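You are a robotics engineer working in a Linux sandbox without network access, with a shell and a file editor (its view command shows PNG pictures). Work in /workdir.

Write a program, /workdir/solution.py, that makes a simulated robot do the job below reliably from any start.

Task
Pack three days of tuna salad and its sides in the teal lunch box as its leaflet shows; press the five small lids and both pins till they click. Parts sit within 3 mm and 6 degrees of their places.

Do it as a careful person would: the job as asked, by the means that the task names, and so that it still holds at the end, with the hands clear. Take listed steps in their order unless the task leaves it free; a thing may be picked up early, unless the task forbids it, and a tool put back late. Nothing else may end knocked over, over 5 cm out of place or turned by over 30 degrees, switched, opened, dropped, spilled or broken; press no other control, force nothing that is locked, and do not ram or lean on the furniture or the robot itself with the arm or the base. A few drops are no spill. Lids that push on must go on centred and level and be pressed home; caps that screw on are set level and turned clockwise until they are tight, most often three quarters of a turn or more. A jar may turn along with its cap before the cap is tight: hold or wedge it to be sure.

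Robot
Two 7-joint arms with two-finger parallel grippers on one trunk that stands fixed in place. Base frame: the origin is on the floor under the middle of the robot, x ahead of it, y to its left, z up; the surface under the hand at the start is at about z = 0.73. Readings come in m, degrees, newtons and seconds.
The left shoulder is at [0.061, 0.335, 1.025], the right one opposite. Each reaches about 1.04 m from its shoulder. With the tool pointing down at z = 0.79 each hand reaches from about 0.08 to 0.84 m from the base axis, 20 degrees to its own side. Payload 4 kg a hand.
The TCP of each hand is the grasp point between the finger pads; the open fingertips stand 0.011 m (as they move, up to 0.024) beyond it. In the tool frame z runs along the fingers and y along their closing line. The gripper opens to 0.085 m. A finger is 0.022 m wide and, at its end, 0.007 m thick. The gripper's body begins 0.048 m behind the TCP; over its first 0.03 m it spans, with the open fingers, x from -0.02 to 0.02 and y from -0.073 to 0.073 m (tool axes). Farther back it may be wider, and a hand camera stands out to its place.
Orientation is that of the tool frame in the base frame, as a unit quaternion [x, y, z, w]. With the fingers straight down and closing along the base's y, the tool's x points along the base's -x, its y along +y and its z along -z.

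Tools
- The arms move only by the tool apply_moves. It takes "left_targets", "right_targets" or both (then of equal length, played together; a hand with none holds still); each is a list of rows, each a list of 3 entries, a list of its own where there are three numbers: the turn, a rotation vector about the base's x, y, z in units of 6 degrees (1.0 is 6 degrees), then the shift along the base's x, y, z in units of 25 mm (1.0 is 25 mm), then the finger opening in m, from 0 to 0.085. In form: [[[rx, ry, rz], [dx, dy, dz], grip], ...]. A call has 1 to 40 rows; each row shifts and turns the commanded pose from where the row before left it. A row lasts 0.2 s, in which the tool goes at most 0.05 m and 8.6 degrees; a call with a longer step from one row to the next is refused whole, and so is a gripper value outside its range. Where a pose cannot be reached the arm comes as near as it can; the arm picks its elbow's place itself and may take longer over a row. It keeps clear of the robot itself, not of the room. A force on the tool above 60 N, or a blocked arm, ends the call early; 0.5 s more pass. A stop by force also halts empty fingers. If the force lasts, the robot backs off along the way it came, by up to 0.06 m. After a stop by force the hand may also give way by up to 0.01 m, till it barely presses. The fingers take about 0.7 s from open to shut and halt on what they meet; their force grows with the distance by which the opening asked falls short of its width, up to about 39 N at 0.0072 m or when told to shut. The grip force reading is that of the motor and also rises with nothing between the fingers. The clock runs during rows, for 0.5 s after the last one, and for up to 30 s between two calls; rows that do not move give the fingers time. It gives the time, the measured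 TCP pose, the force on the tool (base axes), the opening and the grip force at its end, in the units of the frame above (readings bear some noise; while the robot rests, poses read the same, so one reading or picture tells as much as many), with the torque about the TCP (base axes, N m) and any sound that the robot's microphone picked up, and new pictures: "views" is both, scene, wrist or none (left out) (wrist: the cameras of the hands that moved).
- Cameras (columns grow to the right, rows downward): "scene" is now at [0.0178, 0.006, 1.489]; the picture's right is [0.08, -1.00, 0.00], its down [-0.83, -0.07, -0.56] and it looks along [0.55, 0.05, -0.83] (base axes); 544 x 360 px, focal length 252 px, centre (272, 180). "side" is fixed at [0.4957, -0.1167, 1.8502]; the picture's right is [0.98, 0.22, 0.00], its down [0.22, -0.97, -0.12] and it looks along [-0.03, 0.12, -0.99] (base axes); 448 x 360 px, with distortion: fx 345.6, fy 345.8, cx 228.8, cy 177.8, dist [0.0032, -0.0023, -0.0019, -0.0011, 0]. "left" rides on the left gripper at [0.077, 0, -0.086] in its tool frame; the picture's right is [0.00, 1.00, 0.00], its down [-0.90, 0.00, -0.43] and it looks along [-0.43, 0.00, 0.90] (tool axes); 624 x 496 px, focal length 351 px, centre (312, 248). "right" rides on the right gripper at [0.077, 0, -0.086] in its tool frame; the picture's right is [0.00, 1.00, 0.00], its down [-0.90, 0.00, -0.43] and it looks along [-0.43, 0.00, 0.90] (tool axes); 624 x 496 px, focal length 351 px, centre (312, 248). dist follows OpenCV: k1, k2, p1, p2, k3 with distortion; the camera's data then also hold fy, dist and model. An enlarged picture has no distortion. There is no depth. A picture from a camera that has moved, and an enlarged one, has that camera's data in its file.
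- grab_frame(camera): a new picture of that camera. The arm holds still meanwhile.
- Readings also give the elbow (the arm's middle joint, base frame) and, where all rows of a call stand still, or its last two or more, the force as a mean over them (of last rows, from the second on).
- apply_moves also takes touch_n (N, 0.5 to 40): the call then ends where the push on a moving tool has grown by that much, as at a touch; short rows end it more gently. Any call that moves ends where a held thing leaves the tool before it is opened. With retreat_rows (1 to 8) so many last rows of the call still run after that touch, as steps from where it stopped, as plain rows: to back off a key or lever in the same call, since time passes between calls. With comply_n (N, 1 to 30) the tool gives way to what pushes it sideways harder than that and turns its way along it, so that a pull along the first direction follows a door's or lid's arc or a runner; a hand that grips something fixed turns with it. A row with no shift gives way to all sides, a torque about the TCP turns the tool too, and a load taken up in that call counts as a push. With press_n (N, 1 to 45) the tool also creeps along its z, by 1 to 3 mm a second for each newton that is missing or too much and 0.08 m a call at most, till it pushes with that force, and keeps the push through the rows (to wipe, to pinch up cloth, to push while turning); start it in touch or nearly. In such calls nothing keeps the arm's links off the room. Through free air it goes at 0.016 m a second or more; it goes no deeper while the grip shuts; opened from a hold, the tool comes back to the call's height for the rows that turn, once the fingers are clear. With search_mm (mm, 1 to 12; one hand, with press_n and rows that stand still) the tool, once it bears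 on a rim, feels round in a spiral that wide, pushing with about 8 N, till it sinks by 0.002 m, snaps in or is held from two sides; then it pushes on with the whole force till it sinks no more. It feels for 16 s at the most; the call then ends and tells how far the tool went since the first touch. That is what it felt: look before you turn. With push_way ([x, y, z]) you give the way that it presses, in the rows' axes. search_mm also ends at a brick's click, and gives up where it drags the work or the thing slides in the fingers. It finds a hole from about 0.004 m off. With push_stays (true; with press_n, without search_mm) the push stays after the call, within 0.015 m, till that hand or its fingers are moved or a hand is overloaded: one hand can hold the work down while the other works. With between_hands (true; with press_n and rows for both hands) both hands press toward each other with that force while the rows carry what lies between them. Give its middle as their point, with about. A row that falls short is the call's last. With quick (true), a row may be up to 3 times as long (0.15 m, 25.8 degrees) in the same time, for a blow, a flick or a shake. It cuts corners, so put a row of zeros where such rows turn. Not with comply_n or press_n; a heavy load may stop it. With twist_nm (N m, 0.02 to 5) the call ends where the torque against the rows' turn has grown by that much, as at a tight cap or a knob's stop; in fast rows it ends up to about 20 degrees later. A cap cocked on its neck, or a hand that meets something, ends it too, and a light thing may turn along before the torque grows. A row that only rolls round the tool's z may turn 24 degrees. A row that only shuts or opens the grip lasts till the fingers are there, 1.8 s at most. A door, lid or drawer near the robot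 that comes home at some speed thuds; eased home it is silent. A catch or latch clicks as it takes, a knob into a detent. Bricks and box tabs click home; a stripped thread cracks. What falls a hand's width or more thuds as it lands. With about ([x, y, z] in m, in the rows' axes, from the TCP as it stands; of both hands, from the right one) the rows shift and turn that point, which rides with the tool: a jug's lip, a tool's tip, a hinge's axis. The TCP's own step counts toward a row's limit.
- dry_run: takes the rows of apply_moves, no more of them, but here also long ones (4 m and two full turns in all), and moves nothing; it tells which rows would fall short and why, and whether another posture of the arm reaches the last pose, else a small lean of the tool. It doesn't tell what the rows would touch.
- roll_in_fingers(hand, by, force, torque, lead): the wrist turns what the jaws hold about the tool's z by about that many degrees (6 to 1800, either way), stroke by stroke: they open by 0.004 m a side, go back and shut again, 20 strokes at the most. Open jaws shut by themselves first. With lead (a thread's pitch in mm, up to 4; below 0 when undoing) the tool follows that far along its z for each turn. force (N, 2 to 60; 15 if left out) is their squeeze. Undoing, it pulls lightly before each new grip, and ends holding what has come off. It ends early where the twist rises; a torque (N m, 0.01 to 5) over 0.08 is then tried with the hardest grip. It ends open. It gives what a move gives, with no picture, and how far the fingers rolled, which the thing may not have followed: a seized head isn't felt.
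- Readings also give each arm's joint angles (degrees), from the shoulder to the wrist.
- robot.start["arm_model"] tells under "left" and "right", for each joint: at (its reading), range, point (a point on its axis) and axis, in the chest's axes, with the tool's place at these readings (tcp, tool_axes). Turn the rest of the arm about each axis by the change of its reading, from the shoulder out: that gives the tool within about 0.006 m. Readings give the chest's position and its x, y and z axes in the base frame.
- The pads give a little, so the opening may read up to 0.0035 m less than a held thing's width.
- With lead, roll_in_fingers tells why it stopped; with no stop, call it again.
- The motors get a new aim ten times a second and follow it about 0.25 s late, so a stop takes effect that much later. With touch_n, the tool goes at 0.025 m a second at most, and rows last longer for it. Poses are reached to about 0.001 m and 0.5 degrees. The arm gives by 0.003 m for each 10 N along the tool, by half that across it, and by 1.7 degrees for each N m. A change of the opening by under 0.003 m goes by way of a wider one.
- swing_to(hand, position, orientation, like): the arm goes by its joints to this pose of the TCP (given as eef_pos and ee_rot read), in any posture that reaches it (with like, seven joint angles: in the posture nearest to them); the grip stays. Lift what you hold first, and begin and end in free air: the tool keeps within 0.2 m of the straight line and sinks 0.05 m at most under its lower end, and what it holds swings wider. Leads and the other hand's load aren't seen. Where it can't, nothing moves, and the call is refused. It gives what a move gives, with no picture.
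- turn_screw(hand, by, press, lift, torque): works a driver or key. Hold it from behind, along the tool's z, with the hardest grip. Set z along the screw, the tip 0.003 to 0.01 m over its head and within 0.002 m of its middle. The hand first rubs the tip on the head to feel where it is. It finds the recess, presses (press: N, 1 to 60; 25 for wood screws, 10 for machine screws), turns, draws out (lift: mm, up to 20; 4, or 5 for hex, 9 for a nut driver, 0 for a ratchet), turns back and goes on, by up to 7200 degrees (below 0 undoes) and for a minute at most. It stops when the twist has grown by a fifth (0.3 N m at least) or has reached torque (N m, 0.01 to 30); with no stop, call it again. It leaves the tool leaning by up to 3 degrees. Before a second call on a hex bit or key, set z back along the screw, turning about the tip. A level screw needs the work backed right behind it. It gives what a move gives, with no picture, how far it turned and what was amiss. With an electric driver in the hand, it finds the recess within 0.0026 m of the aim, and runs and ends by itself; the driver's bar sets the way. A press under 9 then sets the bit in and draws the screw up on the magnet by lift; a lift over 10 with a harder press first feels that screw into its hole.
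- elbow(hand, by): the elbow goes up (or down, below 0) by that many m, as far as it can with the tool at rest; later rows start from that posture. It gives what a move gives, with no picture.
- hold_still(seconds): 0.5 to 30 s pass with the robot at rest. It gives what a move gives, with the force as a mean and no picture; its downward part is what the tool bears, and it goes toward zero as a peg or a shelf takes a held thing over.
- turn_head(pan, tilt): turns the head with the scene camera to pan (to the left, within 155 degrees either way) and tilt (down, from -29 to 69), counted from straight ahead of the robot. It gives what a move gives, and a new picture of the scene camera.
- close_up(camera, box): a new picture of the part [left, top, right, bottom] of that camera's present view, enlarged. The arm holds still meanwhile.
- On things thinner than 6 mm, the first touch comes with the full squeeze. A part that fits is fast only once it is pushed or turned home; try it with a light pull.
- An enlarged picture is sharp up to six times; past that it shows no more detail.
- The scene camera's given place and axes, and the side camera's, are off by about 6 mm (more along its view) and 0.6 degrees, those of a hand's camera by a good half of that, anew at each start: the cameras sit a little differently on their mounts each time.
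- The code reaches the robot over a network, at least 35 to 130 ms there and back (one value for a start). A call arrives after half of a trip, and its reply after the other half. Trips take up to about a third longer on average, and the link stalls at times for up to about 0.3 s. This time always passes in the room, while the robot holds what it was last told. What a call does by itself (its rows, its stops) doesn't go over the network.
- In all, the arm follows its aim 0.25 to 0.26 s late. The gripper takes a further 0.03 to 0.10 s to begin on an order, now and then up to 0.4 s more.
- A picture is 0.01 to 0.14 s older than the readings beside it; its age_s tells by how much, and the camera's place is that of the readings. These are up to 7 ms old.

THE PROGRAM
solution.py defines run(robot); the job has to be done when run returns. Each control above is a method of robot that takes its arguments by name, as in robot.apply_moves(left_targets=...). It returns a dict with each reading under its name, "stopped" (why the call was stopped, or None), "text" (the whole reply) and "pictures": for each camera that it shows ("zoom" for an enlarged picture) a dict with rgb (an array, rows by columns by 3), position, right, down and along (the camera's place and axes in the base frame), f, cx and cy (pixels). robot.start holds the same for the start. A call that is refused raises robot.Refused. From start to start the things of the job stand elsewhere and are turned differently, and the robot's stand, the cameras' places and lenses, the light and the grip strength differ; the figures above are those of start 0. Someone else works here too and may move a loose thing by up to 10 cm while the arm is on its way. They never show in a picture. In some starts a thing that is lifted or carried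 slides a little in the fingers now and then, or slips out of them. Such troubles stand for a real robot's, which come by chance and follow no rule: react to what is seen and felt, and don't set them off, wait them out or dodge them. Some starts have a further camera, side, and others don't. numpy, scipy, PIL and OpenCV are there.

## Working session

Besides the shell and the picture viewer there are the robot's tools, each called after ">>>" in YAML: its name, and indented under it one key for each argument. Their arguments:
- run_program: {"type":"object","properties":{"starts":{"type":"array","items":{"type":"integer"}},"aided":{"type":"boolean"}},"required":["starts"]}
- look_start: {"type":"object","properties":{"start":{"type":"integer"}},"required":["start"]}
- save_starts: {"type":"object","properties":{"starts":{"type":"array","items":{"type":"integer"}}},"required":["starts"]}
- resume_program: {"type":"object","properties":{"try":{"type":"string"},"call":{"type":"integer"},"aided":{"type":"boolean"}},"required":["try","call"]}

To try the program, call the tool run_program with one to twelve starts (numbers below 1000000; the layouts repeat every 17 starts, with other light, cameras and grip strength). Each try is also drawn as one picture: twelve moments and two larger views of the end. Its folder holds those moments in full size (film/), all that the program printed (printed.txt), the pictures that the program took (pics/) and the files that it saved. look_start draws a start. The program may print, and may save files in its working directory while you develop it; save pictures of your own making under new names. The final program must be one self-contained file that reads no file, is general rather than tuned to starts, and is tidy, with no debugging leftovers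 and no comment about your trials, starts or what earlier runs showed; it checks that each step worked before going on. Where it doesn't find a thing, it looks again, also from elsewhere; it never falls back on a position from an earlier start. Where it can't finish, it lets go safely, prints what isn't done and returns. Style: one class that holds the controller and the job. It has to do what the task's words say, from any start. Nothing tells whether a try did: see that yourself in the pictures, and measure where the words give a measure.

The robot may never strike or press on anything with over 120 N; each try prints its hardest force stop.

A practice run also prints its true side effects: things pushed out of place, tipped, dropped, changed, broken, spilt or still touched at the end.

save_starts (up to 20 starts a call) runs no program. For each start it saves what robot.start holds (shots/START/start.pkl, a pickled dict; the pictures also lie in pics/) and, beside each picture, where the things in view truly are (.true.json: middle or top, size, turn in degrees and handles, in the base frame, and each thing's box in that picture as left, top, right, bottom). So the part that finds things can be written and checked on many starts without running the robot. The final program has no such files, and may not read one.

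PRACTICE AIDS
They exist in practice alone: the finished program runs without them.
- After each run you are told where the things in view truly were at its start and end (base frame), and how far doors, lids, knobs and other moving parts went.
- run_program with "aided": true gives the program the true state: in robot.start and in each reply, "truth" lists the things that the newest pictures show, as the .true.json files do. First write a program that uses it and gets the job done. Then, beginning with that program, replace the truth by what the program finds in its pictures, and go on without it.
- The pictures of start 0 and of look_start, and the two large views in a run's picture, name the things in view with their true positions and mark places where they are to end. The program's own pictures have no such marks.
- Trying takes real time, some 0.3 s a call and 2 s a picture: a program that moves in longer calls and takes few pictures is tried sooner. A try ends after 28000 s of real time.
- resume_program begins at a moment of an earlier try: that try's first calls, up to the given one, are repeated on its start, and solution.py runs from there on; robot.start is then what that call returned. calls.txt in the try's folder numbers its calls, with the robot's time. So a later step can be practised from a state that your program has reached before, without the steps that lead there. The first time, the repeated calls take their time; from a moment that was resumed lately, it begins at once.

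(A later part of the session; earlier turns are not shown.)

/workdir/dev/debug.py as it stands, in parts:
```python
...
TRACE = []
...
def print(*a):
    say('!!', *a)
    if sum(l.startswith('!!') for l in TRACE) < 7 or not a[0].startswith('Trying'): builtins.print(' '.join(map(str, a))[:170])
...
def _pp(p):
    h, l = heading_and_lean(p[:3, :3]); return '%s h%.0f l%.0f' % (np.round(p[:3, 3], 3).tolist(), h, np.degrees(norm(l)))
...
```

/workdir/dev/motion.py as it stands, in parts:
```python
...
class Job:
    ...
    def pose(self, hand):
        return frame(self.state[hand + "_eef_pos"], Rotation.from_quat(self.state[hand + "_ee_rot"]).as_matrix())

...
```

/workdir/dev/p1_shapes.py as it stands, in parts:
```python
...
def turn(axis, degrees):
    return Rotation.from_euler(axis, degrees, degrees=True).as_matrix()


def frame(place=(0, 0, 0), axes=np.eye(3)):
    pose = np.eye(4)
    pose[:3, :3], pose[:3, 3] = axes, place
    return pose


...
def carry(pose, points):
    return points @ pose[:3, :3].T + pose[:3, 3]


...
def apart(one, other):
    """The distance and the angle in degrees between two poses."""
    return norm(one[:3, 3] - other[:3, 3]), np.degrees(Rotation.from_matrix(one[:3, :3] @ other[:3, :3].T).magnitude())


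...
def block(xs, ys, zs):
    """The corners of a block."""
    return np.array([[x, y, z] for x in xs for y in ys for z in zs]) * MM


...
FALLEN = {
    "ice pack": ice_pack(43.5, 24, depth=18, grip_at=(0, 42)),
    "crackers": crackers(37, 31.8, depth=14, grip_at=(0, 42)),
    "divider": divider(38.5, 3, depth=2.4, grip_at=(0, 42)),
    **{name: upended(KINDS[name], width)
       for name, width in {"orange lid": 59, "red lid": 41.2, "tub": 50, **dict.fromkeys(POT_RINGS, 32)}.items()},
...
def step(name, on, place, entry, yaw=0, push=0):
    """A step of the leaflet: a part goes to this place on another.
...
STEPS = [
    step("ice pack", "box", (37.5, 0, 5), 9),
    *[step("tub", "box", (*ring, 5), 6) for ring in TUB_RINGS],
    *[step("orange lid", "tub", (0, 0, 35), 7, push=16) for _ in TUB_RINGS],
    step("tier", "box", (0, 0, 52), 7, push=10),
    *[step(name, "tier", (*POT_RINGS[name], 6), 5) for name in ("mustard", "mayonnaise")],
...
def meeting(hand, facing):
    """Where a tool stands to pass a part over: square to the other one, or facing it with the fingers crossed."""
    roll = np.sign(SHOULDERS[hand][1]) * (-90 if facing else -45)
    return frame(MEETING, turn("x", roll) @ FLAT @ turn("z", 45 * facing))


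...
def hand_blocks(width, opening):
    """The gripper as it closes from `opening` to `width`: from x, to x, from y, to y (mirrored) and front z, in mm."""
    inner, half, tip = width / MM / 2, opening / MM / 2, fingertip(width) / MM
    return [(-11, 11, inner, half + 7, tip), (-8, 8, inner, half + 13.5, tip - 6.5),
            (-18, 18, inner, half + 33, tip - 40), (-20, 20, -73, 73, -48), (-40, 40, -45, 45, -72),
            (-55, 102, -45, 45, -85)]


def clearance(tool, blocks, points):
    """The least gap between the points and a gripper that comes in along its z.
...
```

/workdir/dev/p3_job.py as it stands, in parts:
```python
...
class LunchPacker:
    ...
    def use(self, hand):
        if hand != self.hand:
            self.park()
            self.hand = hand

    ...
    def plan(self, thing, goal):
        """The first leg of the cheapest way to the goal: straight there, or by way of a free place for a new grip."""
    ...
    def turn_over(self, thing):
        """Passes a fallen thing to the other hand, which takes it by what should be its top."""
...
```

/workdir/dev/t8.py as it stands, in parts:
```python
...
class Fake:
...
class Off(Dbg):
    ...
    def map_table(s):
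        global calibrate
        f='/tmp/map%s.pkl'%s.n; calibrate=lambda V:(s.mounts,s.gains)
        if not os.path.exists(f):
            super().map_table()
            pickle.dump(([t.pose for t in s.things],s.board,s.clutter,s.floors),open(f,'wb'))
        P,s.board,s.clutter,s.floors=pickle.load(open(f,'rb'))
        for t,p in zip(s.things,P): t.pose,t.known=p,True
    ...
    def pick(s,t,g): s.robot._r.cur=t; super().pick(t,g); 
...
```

```bash
cd /workdir/dev; export OMP_NUM_THREADS=1; rm -f /tmp/map018*; time python3 t8.py 018_start0 018_start9 2>&1 | grep -v "^#\|mapped" | cut -c1-150; python3 - <<'EOF'
import sys; sys.path.insert(0,'/workdir/dev')
import t8
from t8 import *
# offline geometry check of the hand-over
for name in ('ice pack','divider','crackers','orange lid','mustard'):
    TRACE.clear(); r=Fake(); j=Off(r); j.n='018_start0'; j.map_table(); t=next(t for t in j.things if t.name==name)
    t.shape=FALLEN[name]; t.pose=frame((0.5,0.23,0.742),turn('z',40)); step=next(s for s in STEPS if s.name==name)
    leg=j.plan(t,j.things[0].pose@step.seat); j.use(leg.hand); t.pose=leg.start; j.pick(t,leg.grip); A=j.hand
    orig=j.grasp
    def grasp(shape,tool):
        r.cur=SimpleNamespace(shape=shape); res=orig(shape,tool)
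        pts=np.vstack([block(np.linspace(x0,x1,9),s*np.linspace(y0,y1,9),np.linspace(f,-130,30)) for x0,x1,y0,y1,f in hand_blocks(t.shape.width,t.shape.width+0.009) for s in(1,-1)])
        print(name,'A',t8._pp(r.P[A]),'B',t8._pp(r.P[j.hand]),'gap',round(clearance(r.P[j.hand],hand_blocks(shape.width,shape.width+0.016),carry(r.P[A],pts))*1000,1),'dev',np.round(apart(r.P[j.hand],meeting(j.hand,shape.round)),3)); return res
    j.grasp=grasp; j.turn_over(t); builtins.print('   hold',np.round(t.hold[:3,3],3),np.round(t.hold[:3,2],2))
EOF
```

```text
===== 018_start0 t=430 views 61 calls 178 span 0.714
  plan ice pack left [0.489, 0.121, 0.792] h-90 l3 -> [0.639, 0.095, 0.797] h-90 l0 FINAL (0.1s) t=0 o9 z0.96 o5
  plan tub right [0.648, -0.088, 0.786] h-18 l20 -> [0.58, 0.155, 0.791] h117 l20 FINAL (0.9s) t=18 o9 z0.86 o6
  plan tub right [0.737, -0.284, 0.775] h-63 l0 -> [0.578, 0.095, 0.792] h45 l0 FINAL (0.9s) t=43 o9 z0.86 o7
  plan tub right [0.609, -0.354, 0.775] h-63 l0 -> [0.578, 0.033, 0.792] h54 l0 FINAL (1.2s) t=64 o9 z0.86 o4
  plan orange lid right [0.733, -0.159, 0.759] h0 l7 -> [0.581, 0.153, 0.804] h117 l20 FINAL (2.7s) t=83 o9 z0.91 o4
  plan orange lid right [0.56, -0.178, 0.763] h-45 l0 -> [0.578, 0.095, 0.803] h45 l0 FINAL (0.9s) t=100 o9 z0.84 o4
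  plan orange lid right [0.512, -0.343, 0.757] h-90 l13 -> [0.578, 0.033, 0.803] h54 l0 FINAL (0.9s) t=118 o9 z0.84 o4
  plan tier left [0.555, 0.368, 0.788] h90 l10 -> [0.533, 0.093, 0.84] h90 l10 FINAL (0.1s) t=142 o9 z0.95 o9
  plan mustard left [0.375, -0.253, 0.786] h27 l10 -> [0.569, 0.159, 0.844] h45 l10 FINAL (0.9s) t=168 o9 z0.95 o4
  plan mayonnaise left [0.583, -0.08, 0.786] h-108 l0 -> [0.633, 0.161, 0.844] h54 l0 FINAL (0.9s) t=186 o9 z0.90 o5
  plan red lid left [0.483, -0.09, 0.767] h-18 l0 -> [0.571, 0.161, 0.853] h54 l0 FINAL (1.0s) t=207 o9 z0.89 o4
  plan red lid left [0.474, -0.222, 0.767] h-144 l0 -> [0.633, 0.161, 0.853] h54 l0 FINAL (0.9s) t=223 o9 z0.89 o4
  plan onion left [0.376, -0.357, 0.773] h-36 l20 -> [0.574, 0.034, 0.843] h-126 l20 FINAL (0.9s) t=244 o9 z0.90 o7
  plan celery right [0.66, -0.179, 0.786] h-54 l0 -> [0.633, 0.029, 0.844] h126 l0 FINAL (0.8s) t=262 o9 z0.90 o6
  plan divider right [0.43, 0.122, 0.795] h90 l10 -> [0.599, 0.128, 0.849] h0 l10 FINAL (0.1s) t=287 o9 z0.96 o6
  plan divider right [0.389, 0.125, 0.795] h90 l0 -> [0.602, 0.062, 0.849] h0 l0 FINAL (0.1s) t=311 o9 z0.96 o9
  plan crackers left [0.425, -0.005, 0.792] h0 l20 -> [0.595, 0.095, 0.85] h0 l20 FINAL (0.1s) t=337 o8 z0.93 o4
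  plan box lid left [0.452, 0.37, 0.784] h-90 l0 -> [0.602, 0.095, 0.877] h-90 l0 FINAL (0.1s) t=363 o9 z0.95 o9
  plan pin left [0.402, -0.067, 0.832] h-99 l10 -> [0.602, 0.208, 0.874] h-90 l10 FINAL (1.0s) t=387 o9 z0.96 o5
  plan pin right [0.402, -0.123, 0.832] h90 l10 -> [0.602, -0.017, 0.874] h90 l10 FINAL (1.0s) t=404 o9 z0.96 o5
!! The lunch box is packed and pinned shut.
The lunch box is packed and pinned shut.
===== 018_start9 t=484 views 65 calls 200 span 0.713
  plan ice pack left [0.489, 0.22, 0.792] h-90 l2 -> [0.64, 0.195, 0.797] h-90 l0 FINAL (0.1s) t=0 o9 z0.87 o5
  plan tub right [0.704, -0.089, 0.787] h90 l0 -> [0.644, -0.004, 0.787] h90 l0 rest (2.9s) t=16 o9 z0.84 o9
  plan tub left [0.644, -0.004, 0.787] h-99 l0 -> [0.578, 0.258, 0.792] h-54 l0 FINAL (0.9s) t=39 o9 z0.86 o4
  plan tub right [0.65, -0.165, 0.786] h-36 l10 -> [0.577, 0.193, 0.791] h45 l10 FINAL (0.8s) t=61 o9 z0.86 o5
  plan tub right [0.625, -0.253, 0.775] h-54 l0 -> [0.578, 0.132, 0.792] h126 l0 FINAL (0.9s) t=82 o9 z0.86 o4
  plan orange lid left [0.56, 0.01, 0.763] h-99 l0 -> [0.578, 0.258, 0.803] h-54 l0 FINAL (0.9s) t=103 o9 z0.84 o4
  plan orange lid left [0.502, -0.132, 0.763] h-108 l0 -> [0.578, 0.195, 0.803] h45 l0 FINAL (1.0s) t=124 o9 z0.84 o4
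  plan orange lid right [0.512, -0.277, 0.751] h-72 l0 -> [0.578, 0.132, 0.803] h126 l0 FINAL (1.0s) t=142 o9 z0.84 o4
  plan tier left [0.555, 0.47, 0.788] h-90 l0 -> [0.533, 0.195, 0.84] h-90 l0 FINAL (0.1s) t=174 o9 z0.93 o9
  plan mustard right [0.733, -0.222, 0.774] h-63 l0 -> [0.544, 0.0, 0.786] h90 l0 rest (2.7s) t=198 o9 z0.84 o9
  plan mustard left [0.544, 0.0, 0.786] h-99 l0 -> [0.571, 0.261, 0.844] h54 l0 FINAL (0.9s) t=219 o9 z0.90 o5
  plan mayonnaise left [0.482, 0.023, 0.786] h-36 l0 -> [0.633, 0.261, 0.844] h54 l0 FINAL (0.9s) t=243 o9 z0.90 o5
  plan red lid left [0.46, -0.032, 0.767] h-63 l0 -> [0.571, 0.261, 0.853] h54 l0 FINAL (0.9s) t=261 o9 z0.89 o4
  plan red lid left [0.365, -0.186, 0.767] h-159 l14 -> [0.625, 0.252, 0.853] h45 l33 FINAL (2.6s) t=279 o9 z0.92 o4
  plan onion left [0.588, -0.07, 0.786] h-99 l0 -> [0.571, 0.129, 0.844] h-54 l0 FINAL (0.9s) t=301 o9 z0.90 o6
  plan celery right [0.4, -0.278, 0.758] h-103 l49 -> [0.632, 0.12, 0.841] h81 l33 FINAL (7.4s) t=319 o9 z0.90 o5
  plan divider left [0.43, 0.225, 0.795] h90 l0 -> [0.602, 0.228, 0.849] h-0 l0 FINAL (0.1s) t=343 o9 z0.91 o6
  plan divider left [0.39, 0.225, 0.795] h90 l0 -> [0.602, 0.162, 0.849] h-0 l0 FINAL (0.1s) t=371 o9 z0.91 o9
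  plan crackers left [0.432, 0.095, 0.793] h-0 l0 -> [0.602, 0.195, 0.851] h-0 l0 FINAL (0.1s) t=395 o9 z0.91 o4
  plan box lid left [0.452, 0.47, 0.784] h90 l0 -> [0.602, 0.195, 0.877] h90 l0 FINAL (0.1s) t=416 o9 z0.90 o9
  plan pin left [0.399, 0.029, 0.832] h9 l10 -> [0.602, 0.307, 0.874] h-90 l10 FINAL (1.1s) t=439 o9 z0.96 o5
  plan pin right [0.399, -0.02, 0.832] h-9 l10 -> [0.602, 0.082, 0.874] h90 l10 FINAL (1.2s) t=456 o9 z0.96 o5
!! The lunch box is packed and pinned shut.
ice pack A [0.45, 0.0, 0.96] h0 l45 B [0.408, -0.032, 0.968] h-0 l45 gap 6.0 dev [0.053 0.   ]
   hold [0.   0.   0.05] [ 0.  0. -1.]
divider A [0.45, 0.0, 0.96] h0 l45 B [0.492, -0.036, 0.967] h-0 l45 gap 6.0 dev [0.055 0.   ]
   hold [0.    0.    0.049] [ 0.  0. -1.]
crackers A [0.45, 0.0, 0.96] h0 l45 B [0.492, -0.041, 0.965] h-0 l45 gap 6.0 dev [0.059 0.   ]
   hold [0.    0.    0.051] [ 0.  0. -1.]
orange lid A [0.45, 0.0, 0.96] h-45 l90 B [0.45, -0.033, 0.96] h-45 l90 gap 18.5 dev [0.033 0.   ]
   hold [0.    0.    0.021] [ 0.  0. -1.]
mustard A [0.45, 0.0, 0.96] h-45 l90 B [0.45, -0.054, 0.96] h-45 l90 gap 19.5 dev [0.054 0.   ]
   hold [-0.     0.     0.044] [ 0.  0. -1.]
real	1m6.133s
user	1m56.127s
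sys	0m1.062s
```

```bash
cd /workdir && ls dev runs | head -100 && wc -l dev/p*.py
```

```text
dev:
an
base.py
build_views.py
cache.py
cal.pkl
cal.py
cal2.pkl
collect.py
data.py
debug.py
drops.py
e1.py
fit.py
lg
mk.sh
mont.py
motion.py
p1_shapes.py
p2_vision.py
p3_job.py
s_tmp.py
show.py
t1.py
t10.py
t11.py
t12.py
t13.py
t14.py
t15.py
t16.py
t17.py
t18.py
t19.py
t2.py
t20.py
t21.py
t22.py
t3.py
t4.py
t5.py
t6.py
t7.py
t8.py
t9.py
tt.py
vis.py
x_servo.py

runs:
002_start0
003_start0
004_start0
005_start0
006_start0
007_start0
008_start0
009_start0
010_start0
011_start0
012_start0
013_start4
013_start8
014_start1
014_start10
014_start13
014_start15
014_start2
014_start4
014_start5
014_start6
014_start8
014_start9
015_start2
016_start17
016_start18
016_start19
016_start21
016_start22
016_start23
016_start25
016_start27
017_start1
017_start2
017_start4
018_start0
018_start1
018_start13
018_start2
018_start4
018_start8
018_start9
  422 dev/p1_shapes.py
  302 dev/p2_vision.py
  573 dev/p3_job.py
 1297 total
```

```bash
cd /workdir && cat dev/p1_shapes.py
```

```text
"""Packs the tuna salad lunch box, step by step as its leaflet shows.

The hand cameras survey the table and are calibrated on the way. Each part is found by its colours, measured by
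fitting its outline, and looked at again before it is gripped, while it is held and after it is put down.
Poses are 4 x 4 matrices in metres; the parts' own measures are given in millimetres.
"""
from itertools import combinations, islice, product
from types import SimpleNamespace

import cv2
import numpy as np
from numpy.linalg import inv, norm
from scipy.optimize import least_squares
from scipy.spatial.transform import Rotation

MM = 0.001
UP = np.array([0.0, 0.0, 1.0])


# ---------------------------------------------------------------------------------------------------- geometry

def turn(axis, degrees):
    return Rotation.from_euler(axis, degrees, degrees=True).as_matrix()


def frame(place=(0, 0, 0), axes=np.eye(3)):
    pose = np.eye(4)
    pose[:3, :3], pose[:3, 3] = axes, place
    return pose


def nudge(six):
    return frame(six[:3], Rotation.from_rotvec(six[3:]).as_matrix())


def carry(pose, points):
    return points @ pose[:3, :3].T + pose[:3, 3]


def raised(pose, by):
    return frame(UP * by) @ pose


def apart(one, other):
    """The distance and the angle in degrees between two poses."""
    return norm(one[:3, 3] - other[:3, 3]), np.degrees(Rotation.from_matrix(one[:3, :3] @ other[:3, :3].T).magnitude())


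def angle_between(one, other):
    return np.degrees(np.arctan2(norm(np.cross(one, other)), np.dot(one, other)))


def tilt(pose):
    return angle_between(pose[:3, 2], UP)


def block(xs, ys, zs):
    """The corners of a block."""
    return np.array([[x, y, z] for x in xs for y in ys for z in zs]) * MM


def outline(z, half_x, half_y=None, radius=0.2, at=(0, 0)):
    """The corners of a level rectangle with rounded corners, or of a circle if only one half size is given."""
    if half_y is None:
        half_y = radius = half_x
    angle = np.radians(np.arange(3.75, 360, 7.5))
    ring = np.column_stack([np.cos(angle), np.sin(angle)])
    flat = np.sign(ring) * (np.array([half_x, half_y]) - radius) + ring * radius + at
    return np.column_stack([flat, np.full(len(flat), z)]) * MM


def evenly(corners, count):
    """Evenly spaced points around a closed polygon, and the side on which each lies."""
    loop = np.vstack([corners, corners[:1]])
    along = np.r_[0, np.cumsum(norm(np.diff(loop, axis=0), axis=1))]
    at = (np.arange(count(along[-1])) + 0.5) * along[-1] / count(along[-1])
    return np.column_stack([np.interp(at, along, column) for column in loop.T]), np.searchsorted(along, at) - 1


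def dots(*measures, **more):
    """Points every 2.5 mm around an outline."""
    return evenly(outline(*measures, **more), lambda length: int(length / 0.0025) + 4)[0]


def slab(bottom, top, half_x, half_y, edge):
    """The corners of a block with rounded edges, or of such a cylinder if half_y is None."""
    levels = [(bottom, edge), (bottom + 0.3 * edge, 0.3 * edge), (bottom + edge, 0),
              (top - edge, 0), (top - 0.3 * edge, 0.3 * edge), (top, edge)]
    return np.vstack([outline(z, half_x - inset, half_y and half_y - inset, edge - inset + 0.05)
                      for z, inset in levels])


# ------------------------------------------------------------------------------------------------------- parts

# Bounds of hue, saturation, brightness and grain, in pictures balanced on the grey strips of the fingers.
COLOURS = {
    "teal": ((172, 0.20, 0.10, 0), (197, 1, 2, 9)),
    "dark teal": ((172, 0.20, 0.05, 0), (197, 1, 0.5, 9)),
    "mint": ((115, 0.10, 0.30, 0), (160, 0.45, 2, 9)),
    "blue": ((200, 0.25, 0.35, 0), (222, 1, 2, 9)),
    "white": ((0, 0, 0.75, 0), (360, 0.16, 2, 9)),
    "grey": ((0, 0, 0.35, 0), (360, 0.16, 2, 9)),
    "black": ((0, 0, 0, 0), (360, 0.3, 0.42, 9)),
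    "wood": ((26, 0.28, 0.25, 0), (39, 0.62, 1.1, 9)),
    "cracker": ((28, 0.35, 0.50, 0), (45, 0.9, 2, 9)),
    "orange": ((15, 0.35, 0.65, 0), (29, 1, 2, 9)),
    "red": ((-14, 0.25, 0.45, 0), (10, 1, 2, 9)),
    "tuna": ((5, 0.15, 0.40, 0.35), (50, 0.45, 2, 9)),
    "mustard": ((38, 0.30, 0.55, 0), (56, 1, 2, 9)),
    "mayonnaise": ((0, 0, 0.75, 0), (360, 0.29, 2, 9)),
    "celery": ((68, 0.17, 0.35, 0), (100, 0.8, 2, 9)),
    "onion": ((-55, 0.12, 0.30, 0), (-20, 0.8, 2, 9)),
}
# How the colour differs inside an edge from outside it; with None any difference counts.
BLUER, LIGHTER, DARKER = (0, 0, 1), (0.33, 0.33, 0.33), (-0.33, -0.33, -0.33)


def kind(size, edges, marks, width, depth, count=1, hollow=False, grip_at=(0, 0), clicks=False, heart=0, stands=True):
    """A kind of part. Its frame stands in the middle of its underside, with y along its length.

    size: half sizes and height, with None for the second half size of a round part. edges: convex pieces whose
    silhouettes show. marks: (colour, weight, points) that tell it from other things. It is gripped across x, where
    it is `width` thick and `grip_at` from its middle, with the fingertips `depth` under its top. A part that can
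    roll on its side has a `heart`: the height on its axis at which its colour then shows.
    """
    half_x, half_y, height = size
    body = [dots(z, half_x, half_y) for z in (0, height / 2, height)]
    if not hollow:
        body += [dots(height, half_x * share, half_y and half_y * share) for share in (0.3, 0.65)]
    radius = np.hypot(half_x, half_y or 0) * MM
    return SimpleNamespace(
        edges=edges, marks=marks, body=np.vstack(body), count=count, clicks=clicks, stands=stands, hollow=hollow,
        round=half_y is None, radius=radius, large=radius > 0.1, height=height * MM, heart=heart * MM,
        width=width * MM, depth=depth * MM, grip_at=np.multiply(grip_at, MM))


def cup(colour, rim, base, height, filling, level, depth, count=1):
    shell = np.vstack([outline(height, rim), outline(height - 6.5, rim), outline(0, base)])
    content = np.vstack([outline(level, filling), outline(1, base - 0.9)])
    disc = np.vstack([dots(level, filling * share) for share in (0.2, 0.45, 0.7)])
    return kind((rim, None, height), [(shell, BLUER), (outline(level, filling), None), (content, None)],
                [(colour, 1, disc), (colour, -1, dots(level, rim + 8))],
                width=2 * rim, depth=depth, count=count, heart=0.45 * height)


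def small_lid(colour, rim, window, count):
    marks = [(colour, 0.7, dots(9, (rim + window) / 2)), (colour, -0.5, dots(9, rim + 6)),
             ("grey", 0.3, dots(9, window - 5)), (colour, -0.5, dots(9, window - 5))]
    return kind((rim, None, 10), [(slab(0, 10, rim, None, 1.2), None), (outline(8.8, window), None)], marks,
                width=2 * rim, depth=8, count=count, clicks=True)


def ears(z, hole):
    return [(outline(z, radius, at=(0, y)), None) for y in (-EAR, EAR) for radius in (10.6, hole)]


def tray(colour, height, hole, rings, ring, inside):
    edges = [(outline(height, 70.1, 100.0), None), (outline(height, 68.1, 98.0), None), *ears(height, hole)]
    edges += [(outline(10.3, ring, at=at), None) for at in rings]
    marks = [(colour, 0.5, dots(height, 68, 98)), (colour, -0.5, dots(height, 80, 110)), *inside]
    shape = kind((70, 100, height), edges, marks, width=2.7, depth=25, hollow=True, grip_at=(69, 0))
    shape.body = np.vstack([shape.body, dots(height, 68, 98), *[dots(height, 10.6, at=(0, y)) for y in (-EAR, EAR)]])
    return shape


def box_lid():
    edges = [(slab(0, 9.5, 73.8, 103.9, 0.3), None), (slab(14, 32, 6.9, 39.4, 1.3), None), *ears(13.5, 6.3)]
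    marks = [("teal", 0.5, dots(12, 68, 98)), ("mint", 0.5, dots(31, 3, 35)), ("teal", -0.5, dots(12, 82, 112))]
    shape = kind((74, 104, 13), edges, marks, width=14.2, depth=15)
    shape.body, shape.height = np.vstack([shape.body, dots(32.5, 7, 39)]), 32.5 * MM
    return shape


def pin():
    head = np.vstack([outline(60.8, 7.85), outline(73.1, 7.85), outline(75, 5.5)])
    edges = [(head, DARKER), (outline(75, 5.5), LIGHTER), (slab(0, 58, 3.5, None, 1), None)]
    marks = [("black", 1, np.vstack([dots(68, 2), dots(68, 4.5)])), ("black", -1, dots(68, 17)),
             ("black", -0.5, dots(35, 7))]
    shape = kind((8, None, 75), edges, marks, width=15.9, depth=13, count=2, clicks=True, heart=68, stands=False)
    shape.body = np.vstack([dots(60, 8), dots(75, 8), dots(75, 4), *[dots(z, 3.5) for z in range(0, 60, 10)]])
    return shape


def ice_pack(width, height, **grip):
    marks = [("blue", 1, dots(height - 1.5, width / 2 - 5, 69)), ("blue", -1, dots(height - 1.5, width / 2 + 9, 85))]
    return kind((width / 2, 75, height), [(slab(0, height, width / 2, 74.7, 4.2), (-0.5, 0, 0.5))], marks, width, **grip)


def crackers(width, height, **grip):
    ends = np.vstack([dots(height, 10, 10, at=(0, y)) for y in (-33, 33)])
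    edges = [(slab(0, height, width / 2 - 0.2, 49.7, 0.3), None), (outline(height, width / 2 + 0.2, 16), BLUER)]
    marks = [("white", 0.5, dots(height, 10, 10)), ("white", -0.5, dots(height, width / 2 + 10, 26)),
             ("cracker", 0.5, ends), ("white", -0.5, ends)]
    return kind((width / 2, 50, height), edges, marks, width, **grip)


def divider(width, height, **grip):
    half = width / 2
    edges = [(outline(height, half, 66.6), BLUER), (slab(0, height, half, 66.6, 0.1), None),
             *[(block([0.6 - half, half - 0.6], [end * 66.5, end * 66.6], [height]), BLUER) for end in (-1, 1)]]
    marks = [("white", 1, dots(height, 0.75 * half - 0.8, 64)), ("white", -1, dots(height, half + 8.5, 72))]
    return kind((half, 66.6, height), edges, marks, width, count=2, stands=False, **grip)


def upended(shape, width):
    """A round part that stands on its head."""
    flip = frame(UP * shape.height, turn("y", 180))
    edges = [(carry(flip, points), contrast) for points, contrast in shape.edges]
    return SimpleNamespace(**{**vars(shape), "edges": edges, "width": width * MM, "heart": 0, "clicks": False})


EAR = 109.1
TUB_RINGS = [(-23.8, y) for y in (62.9, 0, -62.9)]
POT_RINGS = {"mustard": (-31, 66), "mayonnaise": (31, 66), "onion": (-31, -66), "celery": (31, -66)}
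KINDS = {
    "box": tray("teal", 57.3, 5.1, TUB_RINGS, 26.2,
                [("dark teal", 0.5, dots(20, 35, 60)), ("mint", -1, dots(30, 3, 30))]),
    "tier": tray("mint", 46.5, 6.2, POT_RINGS.values(), 16.8, [("mint", 0.5, dots(20, 35, 60))]),
    "box lid": box_lid(),
    "ice pack": ice_pack(24, 43.5, depth=18),
    "crackers": crackers(31.8, 37, depth=10),
    "divider": divider(3, 38.5, depth=14),
    "pin": pin(),
    "orange lid": small_lid("orange", 29.5, 23.4, count=3),
    "red lid": small_lid("red", 20.6, 14.5, count=2),
    "tub": cup("tuna", 26.9, 23.3, 41, 25.2, 33.3, 17, count=3),
    **{name: cup(name, 17.8, 14.3, 34.5, 15.9, 27.3, 14) for name in POT_RINGS},
}
# What parts are like after a fall: long ones on their sides, where they are gripped near an end, round ones upended.
FALLEN = {
    "ice pack": ice_pack(43.5, 24, depth=18, grip_at=(0, 42)),
    "crackers": crackers(37, 31.8, depth=14, grip_at=(0, 42)),
    "divider": divider(38.5, 3, depth=2.4, grip_at=(0, 42)),
    **{name: upended(KINDS[name], width)
       for name, width in {"orange lid": 59, "red lid": 41.2, "tub": 50, **dict.fromkeys(POT_RINGS, 32)}.items()},
}


def step(name, on, place, entry, yaw=0, push=0):
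    """A step of the leaflet: a part goes to this place on another.

    Its last `entry` mm are a close fit, and it may be pressed home with `push` newtons.
    """
    seat = frame(np.multiply(place, MM), turn("z", yaw))
    return SimpleNamespace(name=name, on=on, seat=seat, entry=entry * MM, push=push)


STEPS = [
    step("ice pack", "box", (37.5, 0, 5), 9),
    *[step("tub", "box", (*ring, 5), 6) for ring in TUB_RINGS],
    *[step("orange lid", "tub", (0, 0, 35), 7, push=16) for _ in TUB_RINGS],
    step("tier", "box", (0, 0, 52), 7, push=10),
    *[step(name, "tier", (*POT_RINGS[name], 6), 5) for name in ("mustard", "mayonnaise")],
    *[step("red lid", name, (0, 0, 28.5), 7, push=16) for name in ("mustard", "mayonnaise")],
    *[step(name, "tier", (*POT_RINGS[name], 6), 5) for name in ("onion", "celery")],
    *[step("divider", "tier", (0, y, 6), 41, yaw=90, push=10) for y in (33, -33)],
    step("crackers", "tier", (0, 0, 6), 5, yaw=90),
    step("box lid", "tier", (0, 0, 41), 7, push=10),
    *[step("pin", "box", (0, y, 44), 63, push=22) for y in (EAR, -EAR)],
]


def inside(thing, points, margin):
    """Which of the points lie in the block around a thing."""
    local = carry(inv(thing.pose), points)
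    return np.all((local > thing.shape.body.min(axis=0) - margin) & (local < thing.shape.body.max(axis=0) + margin), -1)


def solid(thing):
    return carry(thing.pose, thing.shape.body)


def upper_middle(shape, pose):
    return frame(carry(pose, UP * 0.75 * shape.height))


def levelled(shape, pose, floors):
    """The pose stood upright, and on one of the floors, as far as it is within the error of measuring."""
    if tilt(pose) > (np.degrees(0.002 / max(shape.radius, shape.height)) if shape.stands else 6):
        return pose
    axes = turn("z", np.degrees(np.arctan2(pose[1, 0], pose[0, 0])))
    pose = upper_middle(shape, pose) @ frame(-UP * 0.75 * shape.height, axes)
    drop = min((floor - pose[2, 3] for floor in floors), key=abs, default=0)
    return raised(pose, drop) if shape.stands and abs(drop) < 0.0025 else pose


def facing_like(goal, pose):
    """The goal or, since every part looks the same from both ends, its half turn: whichever is nearer to the pose."""
    return goal if goal[:2, 0] @ pose[:2, 0] > 0 else goal @ frame(axes=turn("z", 180))


def misfit(shape, pose, goal):
    """How far a part is from a goal: the distance of its middle, and its angle apart from its own symmetry."""
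    distance = norm(carry(pose, UP * shape.height / 2) - carry(goal, UP * shape.height / 2))
    if shape.round:
        return distance, angle_between(pose[:3, 2], goal[:3, 2])
    return distance, apart(pose, facing_like(goal, pose))[1]


# ------------------------------------------------------------------------------------------------------- robot

HANDS = ("left", "right")
SHOULDERS = {"left": np.array([0.061, 0.335, 1.025]), "right": np.array([0.061, -0.335, 1.025])}
UPPER_ARM, FOREARM, WRIST, REACH = 0.42, 0.314, 0.31, 0.715
WIDEST = 0.085
FLAT = np.diag([1.0, -1.0, -1.0])
MOUNT = frame((0.077, 0, -0.086), turn("y", -25.47) @ turn("z", 90))
FLOORS = (0.730, 0.742)
# The middle and the half sizes of the area that is searched.
TABLE = (0.56, 0.12), (0.36, 0.66)
# Places, headings and pitches from which the right hand surveys its half of the table; the left hand mirrors them.
SURVEY = [(0.55, -0.45, -90, 0), (0.35, -0.35, -90, 15), (0.65, -0.30, 0, 15), (0.65, -0.05, 0, 15),
          (0.50, -0.30, 45, 0), (0.50, -0.25, 45, 30), (0.35, -0.10, 90, 15), (0.55, -0.05, 90, 30)]
MIDLINE, SURVEY_HEIGHT = 0.075, 1.02
MEETING = (0.45, 0.0, 0.96)


def tool_axes(heading, pitch=0.0):
    """Fingers down, the camera on the side that `heading` points to; pitch leans the fingertips that way."""
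    return turn("z", heading) @ turn("y", -pitch) @ FLAT


def heading_and_lean(axes):
    x, y, z, w = Rotation.from_matrix(axes @ FLAT).as_quat()
    heading = (np.degrees(2 * np.arctan2(z, w)) + 180) % 360 - 180
    return heading, Rotation.from_matrix(turn("z", -heading) @ axes @ FLAT).as_rotvec()


def way(here, heading, goal, pace):
    """Poses along the straight line to the goal; the heading turns from the given one without passing 180 degrees."""
    lean, (goal_heading, goal_lean) = heading_and_lean(here[:3, :3])[1], heading_and_lean(goal[:3, :3])
    shift, swing = (goal - here)[:3, 3], np.hypot(goal_heading - heading, np.degrees(norm(goal_lean - lean)))
    return [frame(here[:3, 3] + share * shift, turn("z", heading + share * (goal_heading - heading))
                  @ Rotation.from_rotvec(lean + share * (goal_lean - lean)).as_matrix() @ FLAT)
            for share in np.linspace(0, 1, int(max(norm(shift) / pace, swing / 8)) + 2)]


def meeting(hand, facing):
    """Where a tool stands to pass a part over: square to the other one, or facing it with the fingers crossed."""
    roll = np.sign(SHOULDERS[hand][1]) * (-90 if facing else -45)
    return frame(MEETING, turn("x", roll) @ FLAT @ turn("z", 45 * facing))


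def fingertip(opening):
    """How far the fingertips stand beyond the TCP."""
    return np.sqrt(0.05715 ** 2 - (0.0376 - (WIDEST - opening) / 2) ** 2) - 0.0322


def pad_edges(opening):
    """The grey strips and dark faces of the two pads, in the tool frame."""
    pieces, half = [], opening / MM / 2
    for side in (-1, 1):
        face = [side * half, side * (half + 1.7)]
        pieces.append((block([10.8], [face[1], side * (half + 6.9)], [-26, 8.8]), LIGHTER))
        pieces.append((np.vstack([block([-10.8, 10.8], face, [-26, 7.3]), block([-9.7, 9.7], face, [9.9]),
                                  block([-7.1, 7.1], face, [11])]), DARKER))
    return pieces


def hand_pieces(opening):
    """Convex pieces that cover what the hand's camera sees of the gripper, in the tool frame."""
    half, tip = opening / MM / 2, fingertip(opening) / MM
    pieces = [block([-20, 20], [-40, 40], [-51, -80])]
    for side in (-1, 1):
        pieces.append(block([-12, 12], side * np.array([half, half + 8]), [tip + 1, tip - 38]))
        pieces.append(block([-9, 9], side * np.array([half, half + 15]), [tip - 6, tip - 45]))
        pieces.append(np.vstack([block([-15, 15], side * np.array([half + 3, half + 20]), [tip - 36]),
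                                 block([-20, 20], side * np.array([min(half + 0.5, 0.93 * half + 0.5), half + 36]), [tip - 50]),
                                 block([-20, 20], side * np.array([15, 73]), [-65])]))
    return pieces


def hand_blocks(width, opening):
    """The gripper as it closes from `opening` to `width`: from x, to x, from y, to y (mirrored) and front z, in mm."""
    inner, half, tip = width / MM / 2, opening / MM / 2, fingertip(width) / MM
    return [(-11, 11, inner, half + 7, tip), (-8, 8, inner, half + 13.5, tip - 6.5),
            (-18, 18, inner, half + 33, tip - 40), (-20, 20, -73, 73, -48), (-40, 40, -45, 45, -72),
            (-55, 102, -45, 45, -85)]


def clearance(tool, blocks, points):
    """The least gap between the points and a gripper that comes in along its z.

    A gap ahead of the fingers counts threefold, since touch guards that direction.
    """
    x, y, z = carry(inv(tool), points).T / MM
    return MM * min(np.max([x0 - x, x - x1, y0 - abs(y), abs(y) - y1, 3 * (z - front)], axis=0).min(initial=99)
                    for x0, x1, y0, y1, front in blocks)


def grips_on(shape, lying):
    """The tool's poses in a part's frame; a lying part also takes slanted grips that can stand it up."""
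    grips, middle = [], UP * (shape.height - shape.depth / 2)
    for pitch in (0,) if shape.grip_at[1] else (0, 10, 20, 33, 45) + (60, -33, -45, 84, -84) * lying:
        spare = shape.clicks * 0.0055 * np.sin(np.radians(min(abs(pitch), 84 - abs(pitch))))
        for heading, side in product((90,) if shape.round else (90, -90), (1, -1) if shape.grip_at.any() else (0,)):
            axes, place = tool_axes(heading, pitch), middle + side * np.r_[shape.grip_at, 0]
            grips.append(frame(place - axes[:, 2] * (fingertip(shape.width) - shape.depth / 2 + spare), axes))
    return grips


def within_reach(hand, tool):
    """The pose, drawn level toward the shoulder as far as the arm's length needs."""
    line = tool[:3, 3] - WRIST * tool[:3, 2] - SHOULDERS[hand]
    excess = max(0.0, 1 - np.sqrt(REACH ** 2 - line[2] ** 2) / norm(line[:2]))
    return frame(-excess * line * (1, 1, 0)) @ tool


def strain(hand, tool):
    """How awkward a tool pose is for an arm with its elbow up: 0 is easy, 1 and more is out of reach."""
    line = tool[:3, 3] - WRIST * tool[:3, 2] - SHOULDERS[hand]
    span = norm(line)
    if not 0.28 < span < 0.725:
        return 1.0
    heading, bearing = heading_and_lean(tool[:3, :3])[0], np.degrees(np.arctan2(line[1], line[0]))
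    line, above = line / span, UP - line * line[2] / span ** 2
    ahead = (span ** 2 + FOREARM ** 2 - UPPER_ARM ** 2) / (2 * span)
    forearm = line * ahead - above / norm(above) * np.sqrt(FOREARM ** 2 - ahead ** 2)
    bend = angle_between(forearm, tool[:3, 2])
    roll = angle_between(forearm - tool[:3, 2] * (forearm @ tool[:3, 2]), tool[:3, 0])
    return max(0.0, (span - 0.685) / 0.04, (roll - 70) / 65, (35 - bend) / 20, (bend - 95) / 15,
               (abs(heading) - 140) / 25, (abs(heading - bearing) - 130) / 25)
```

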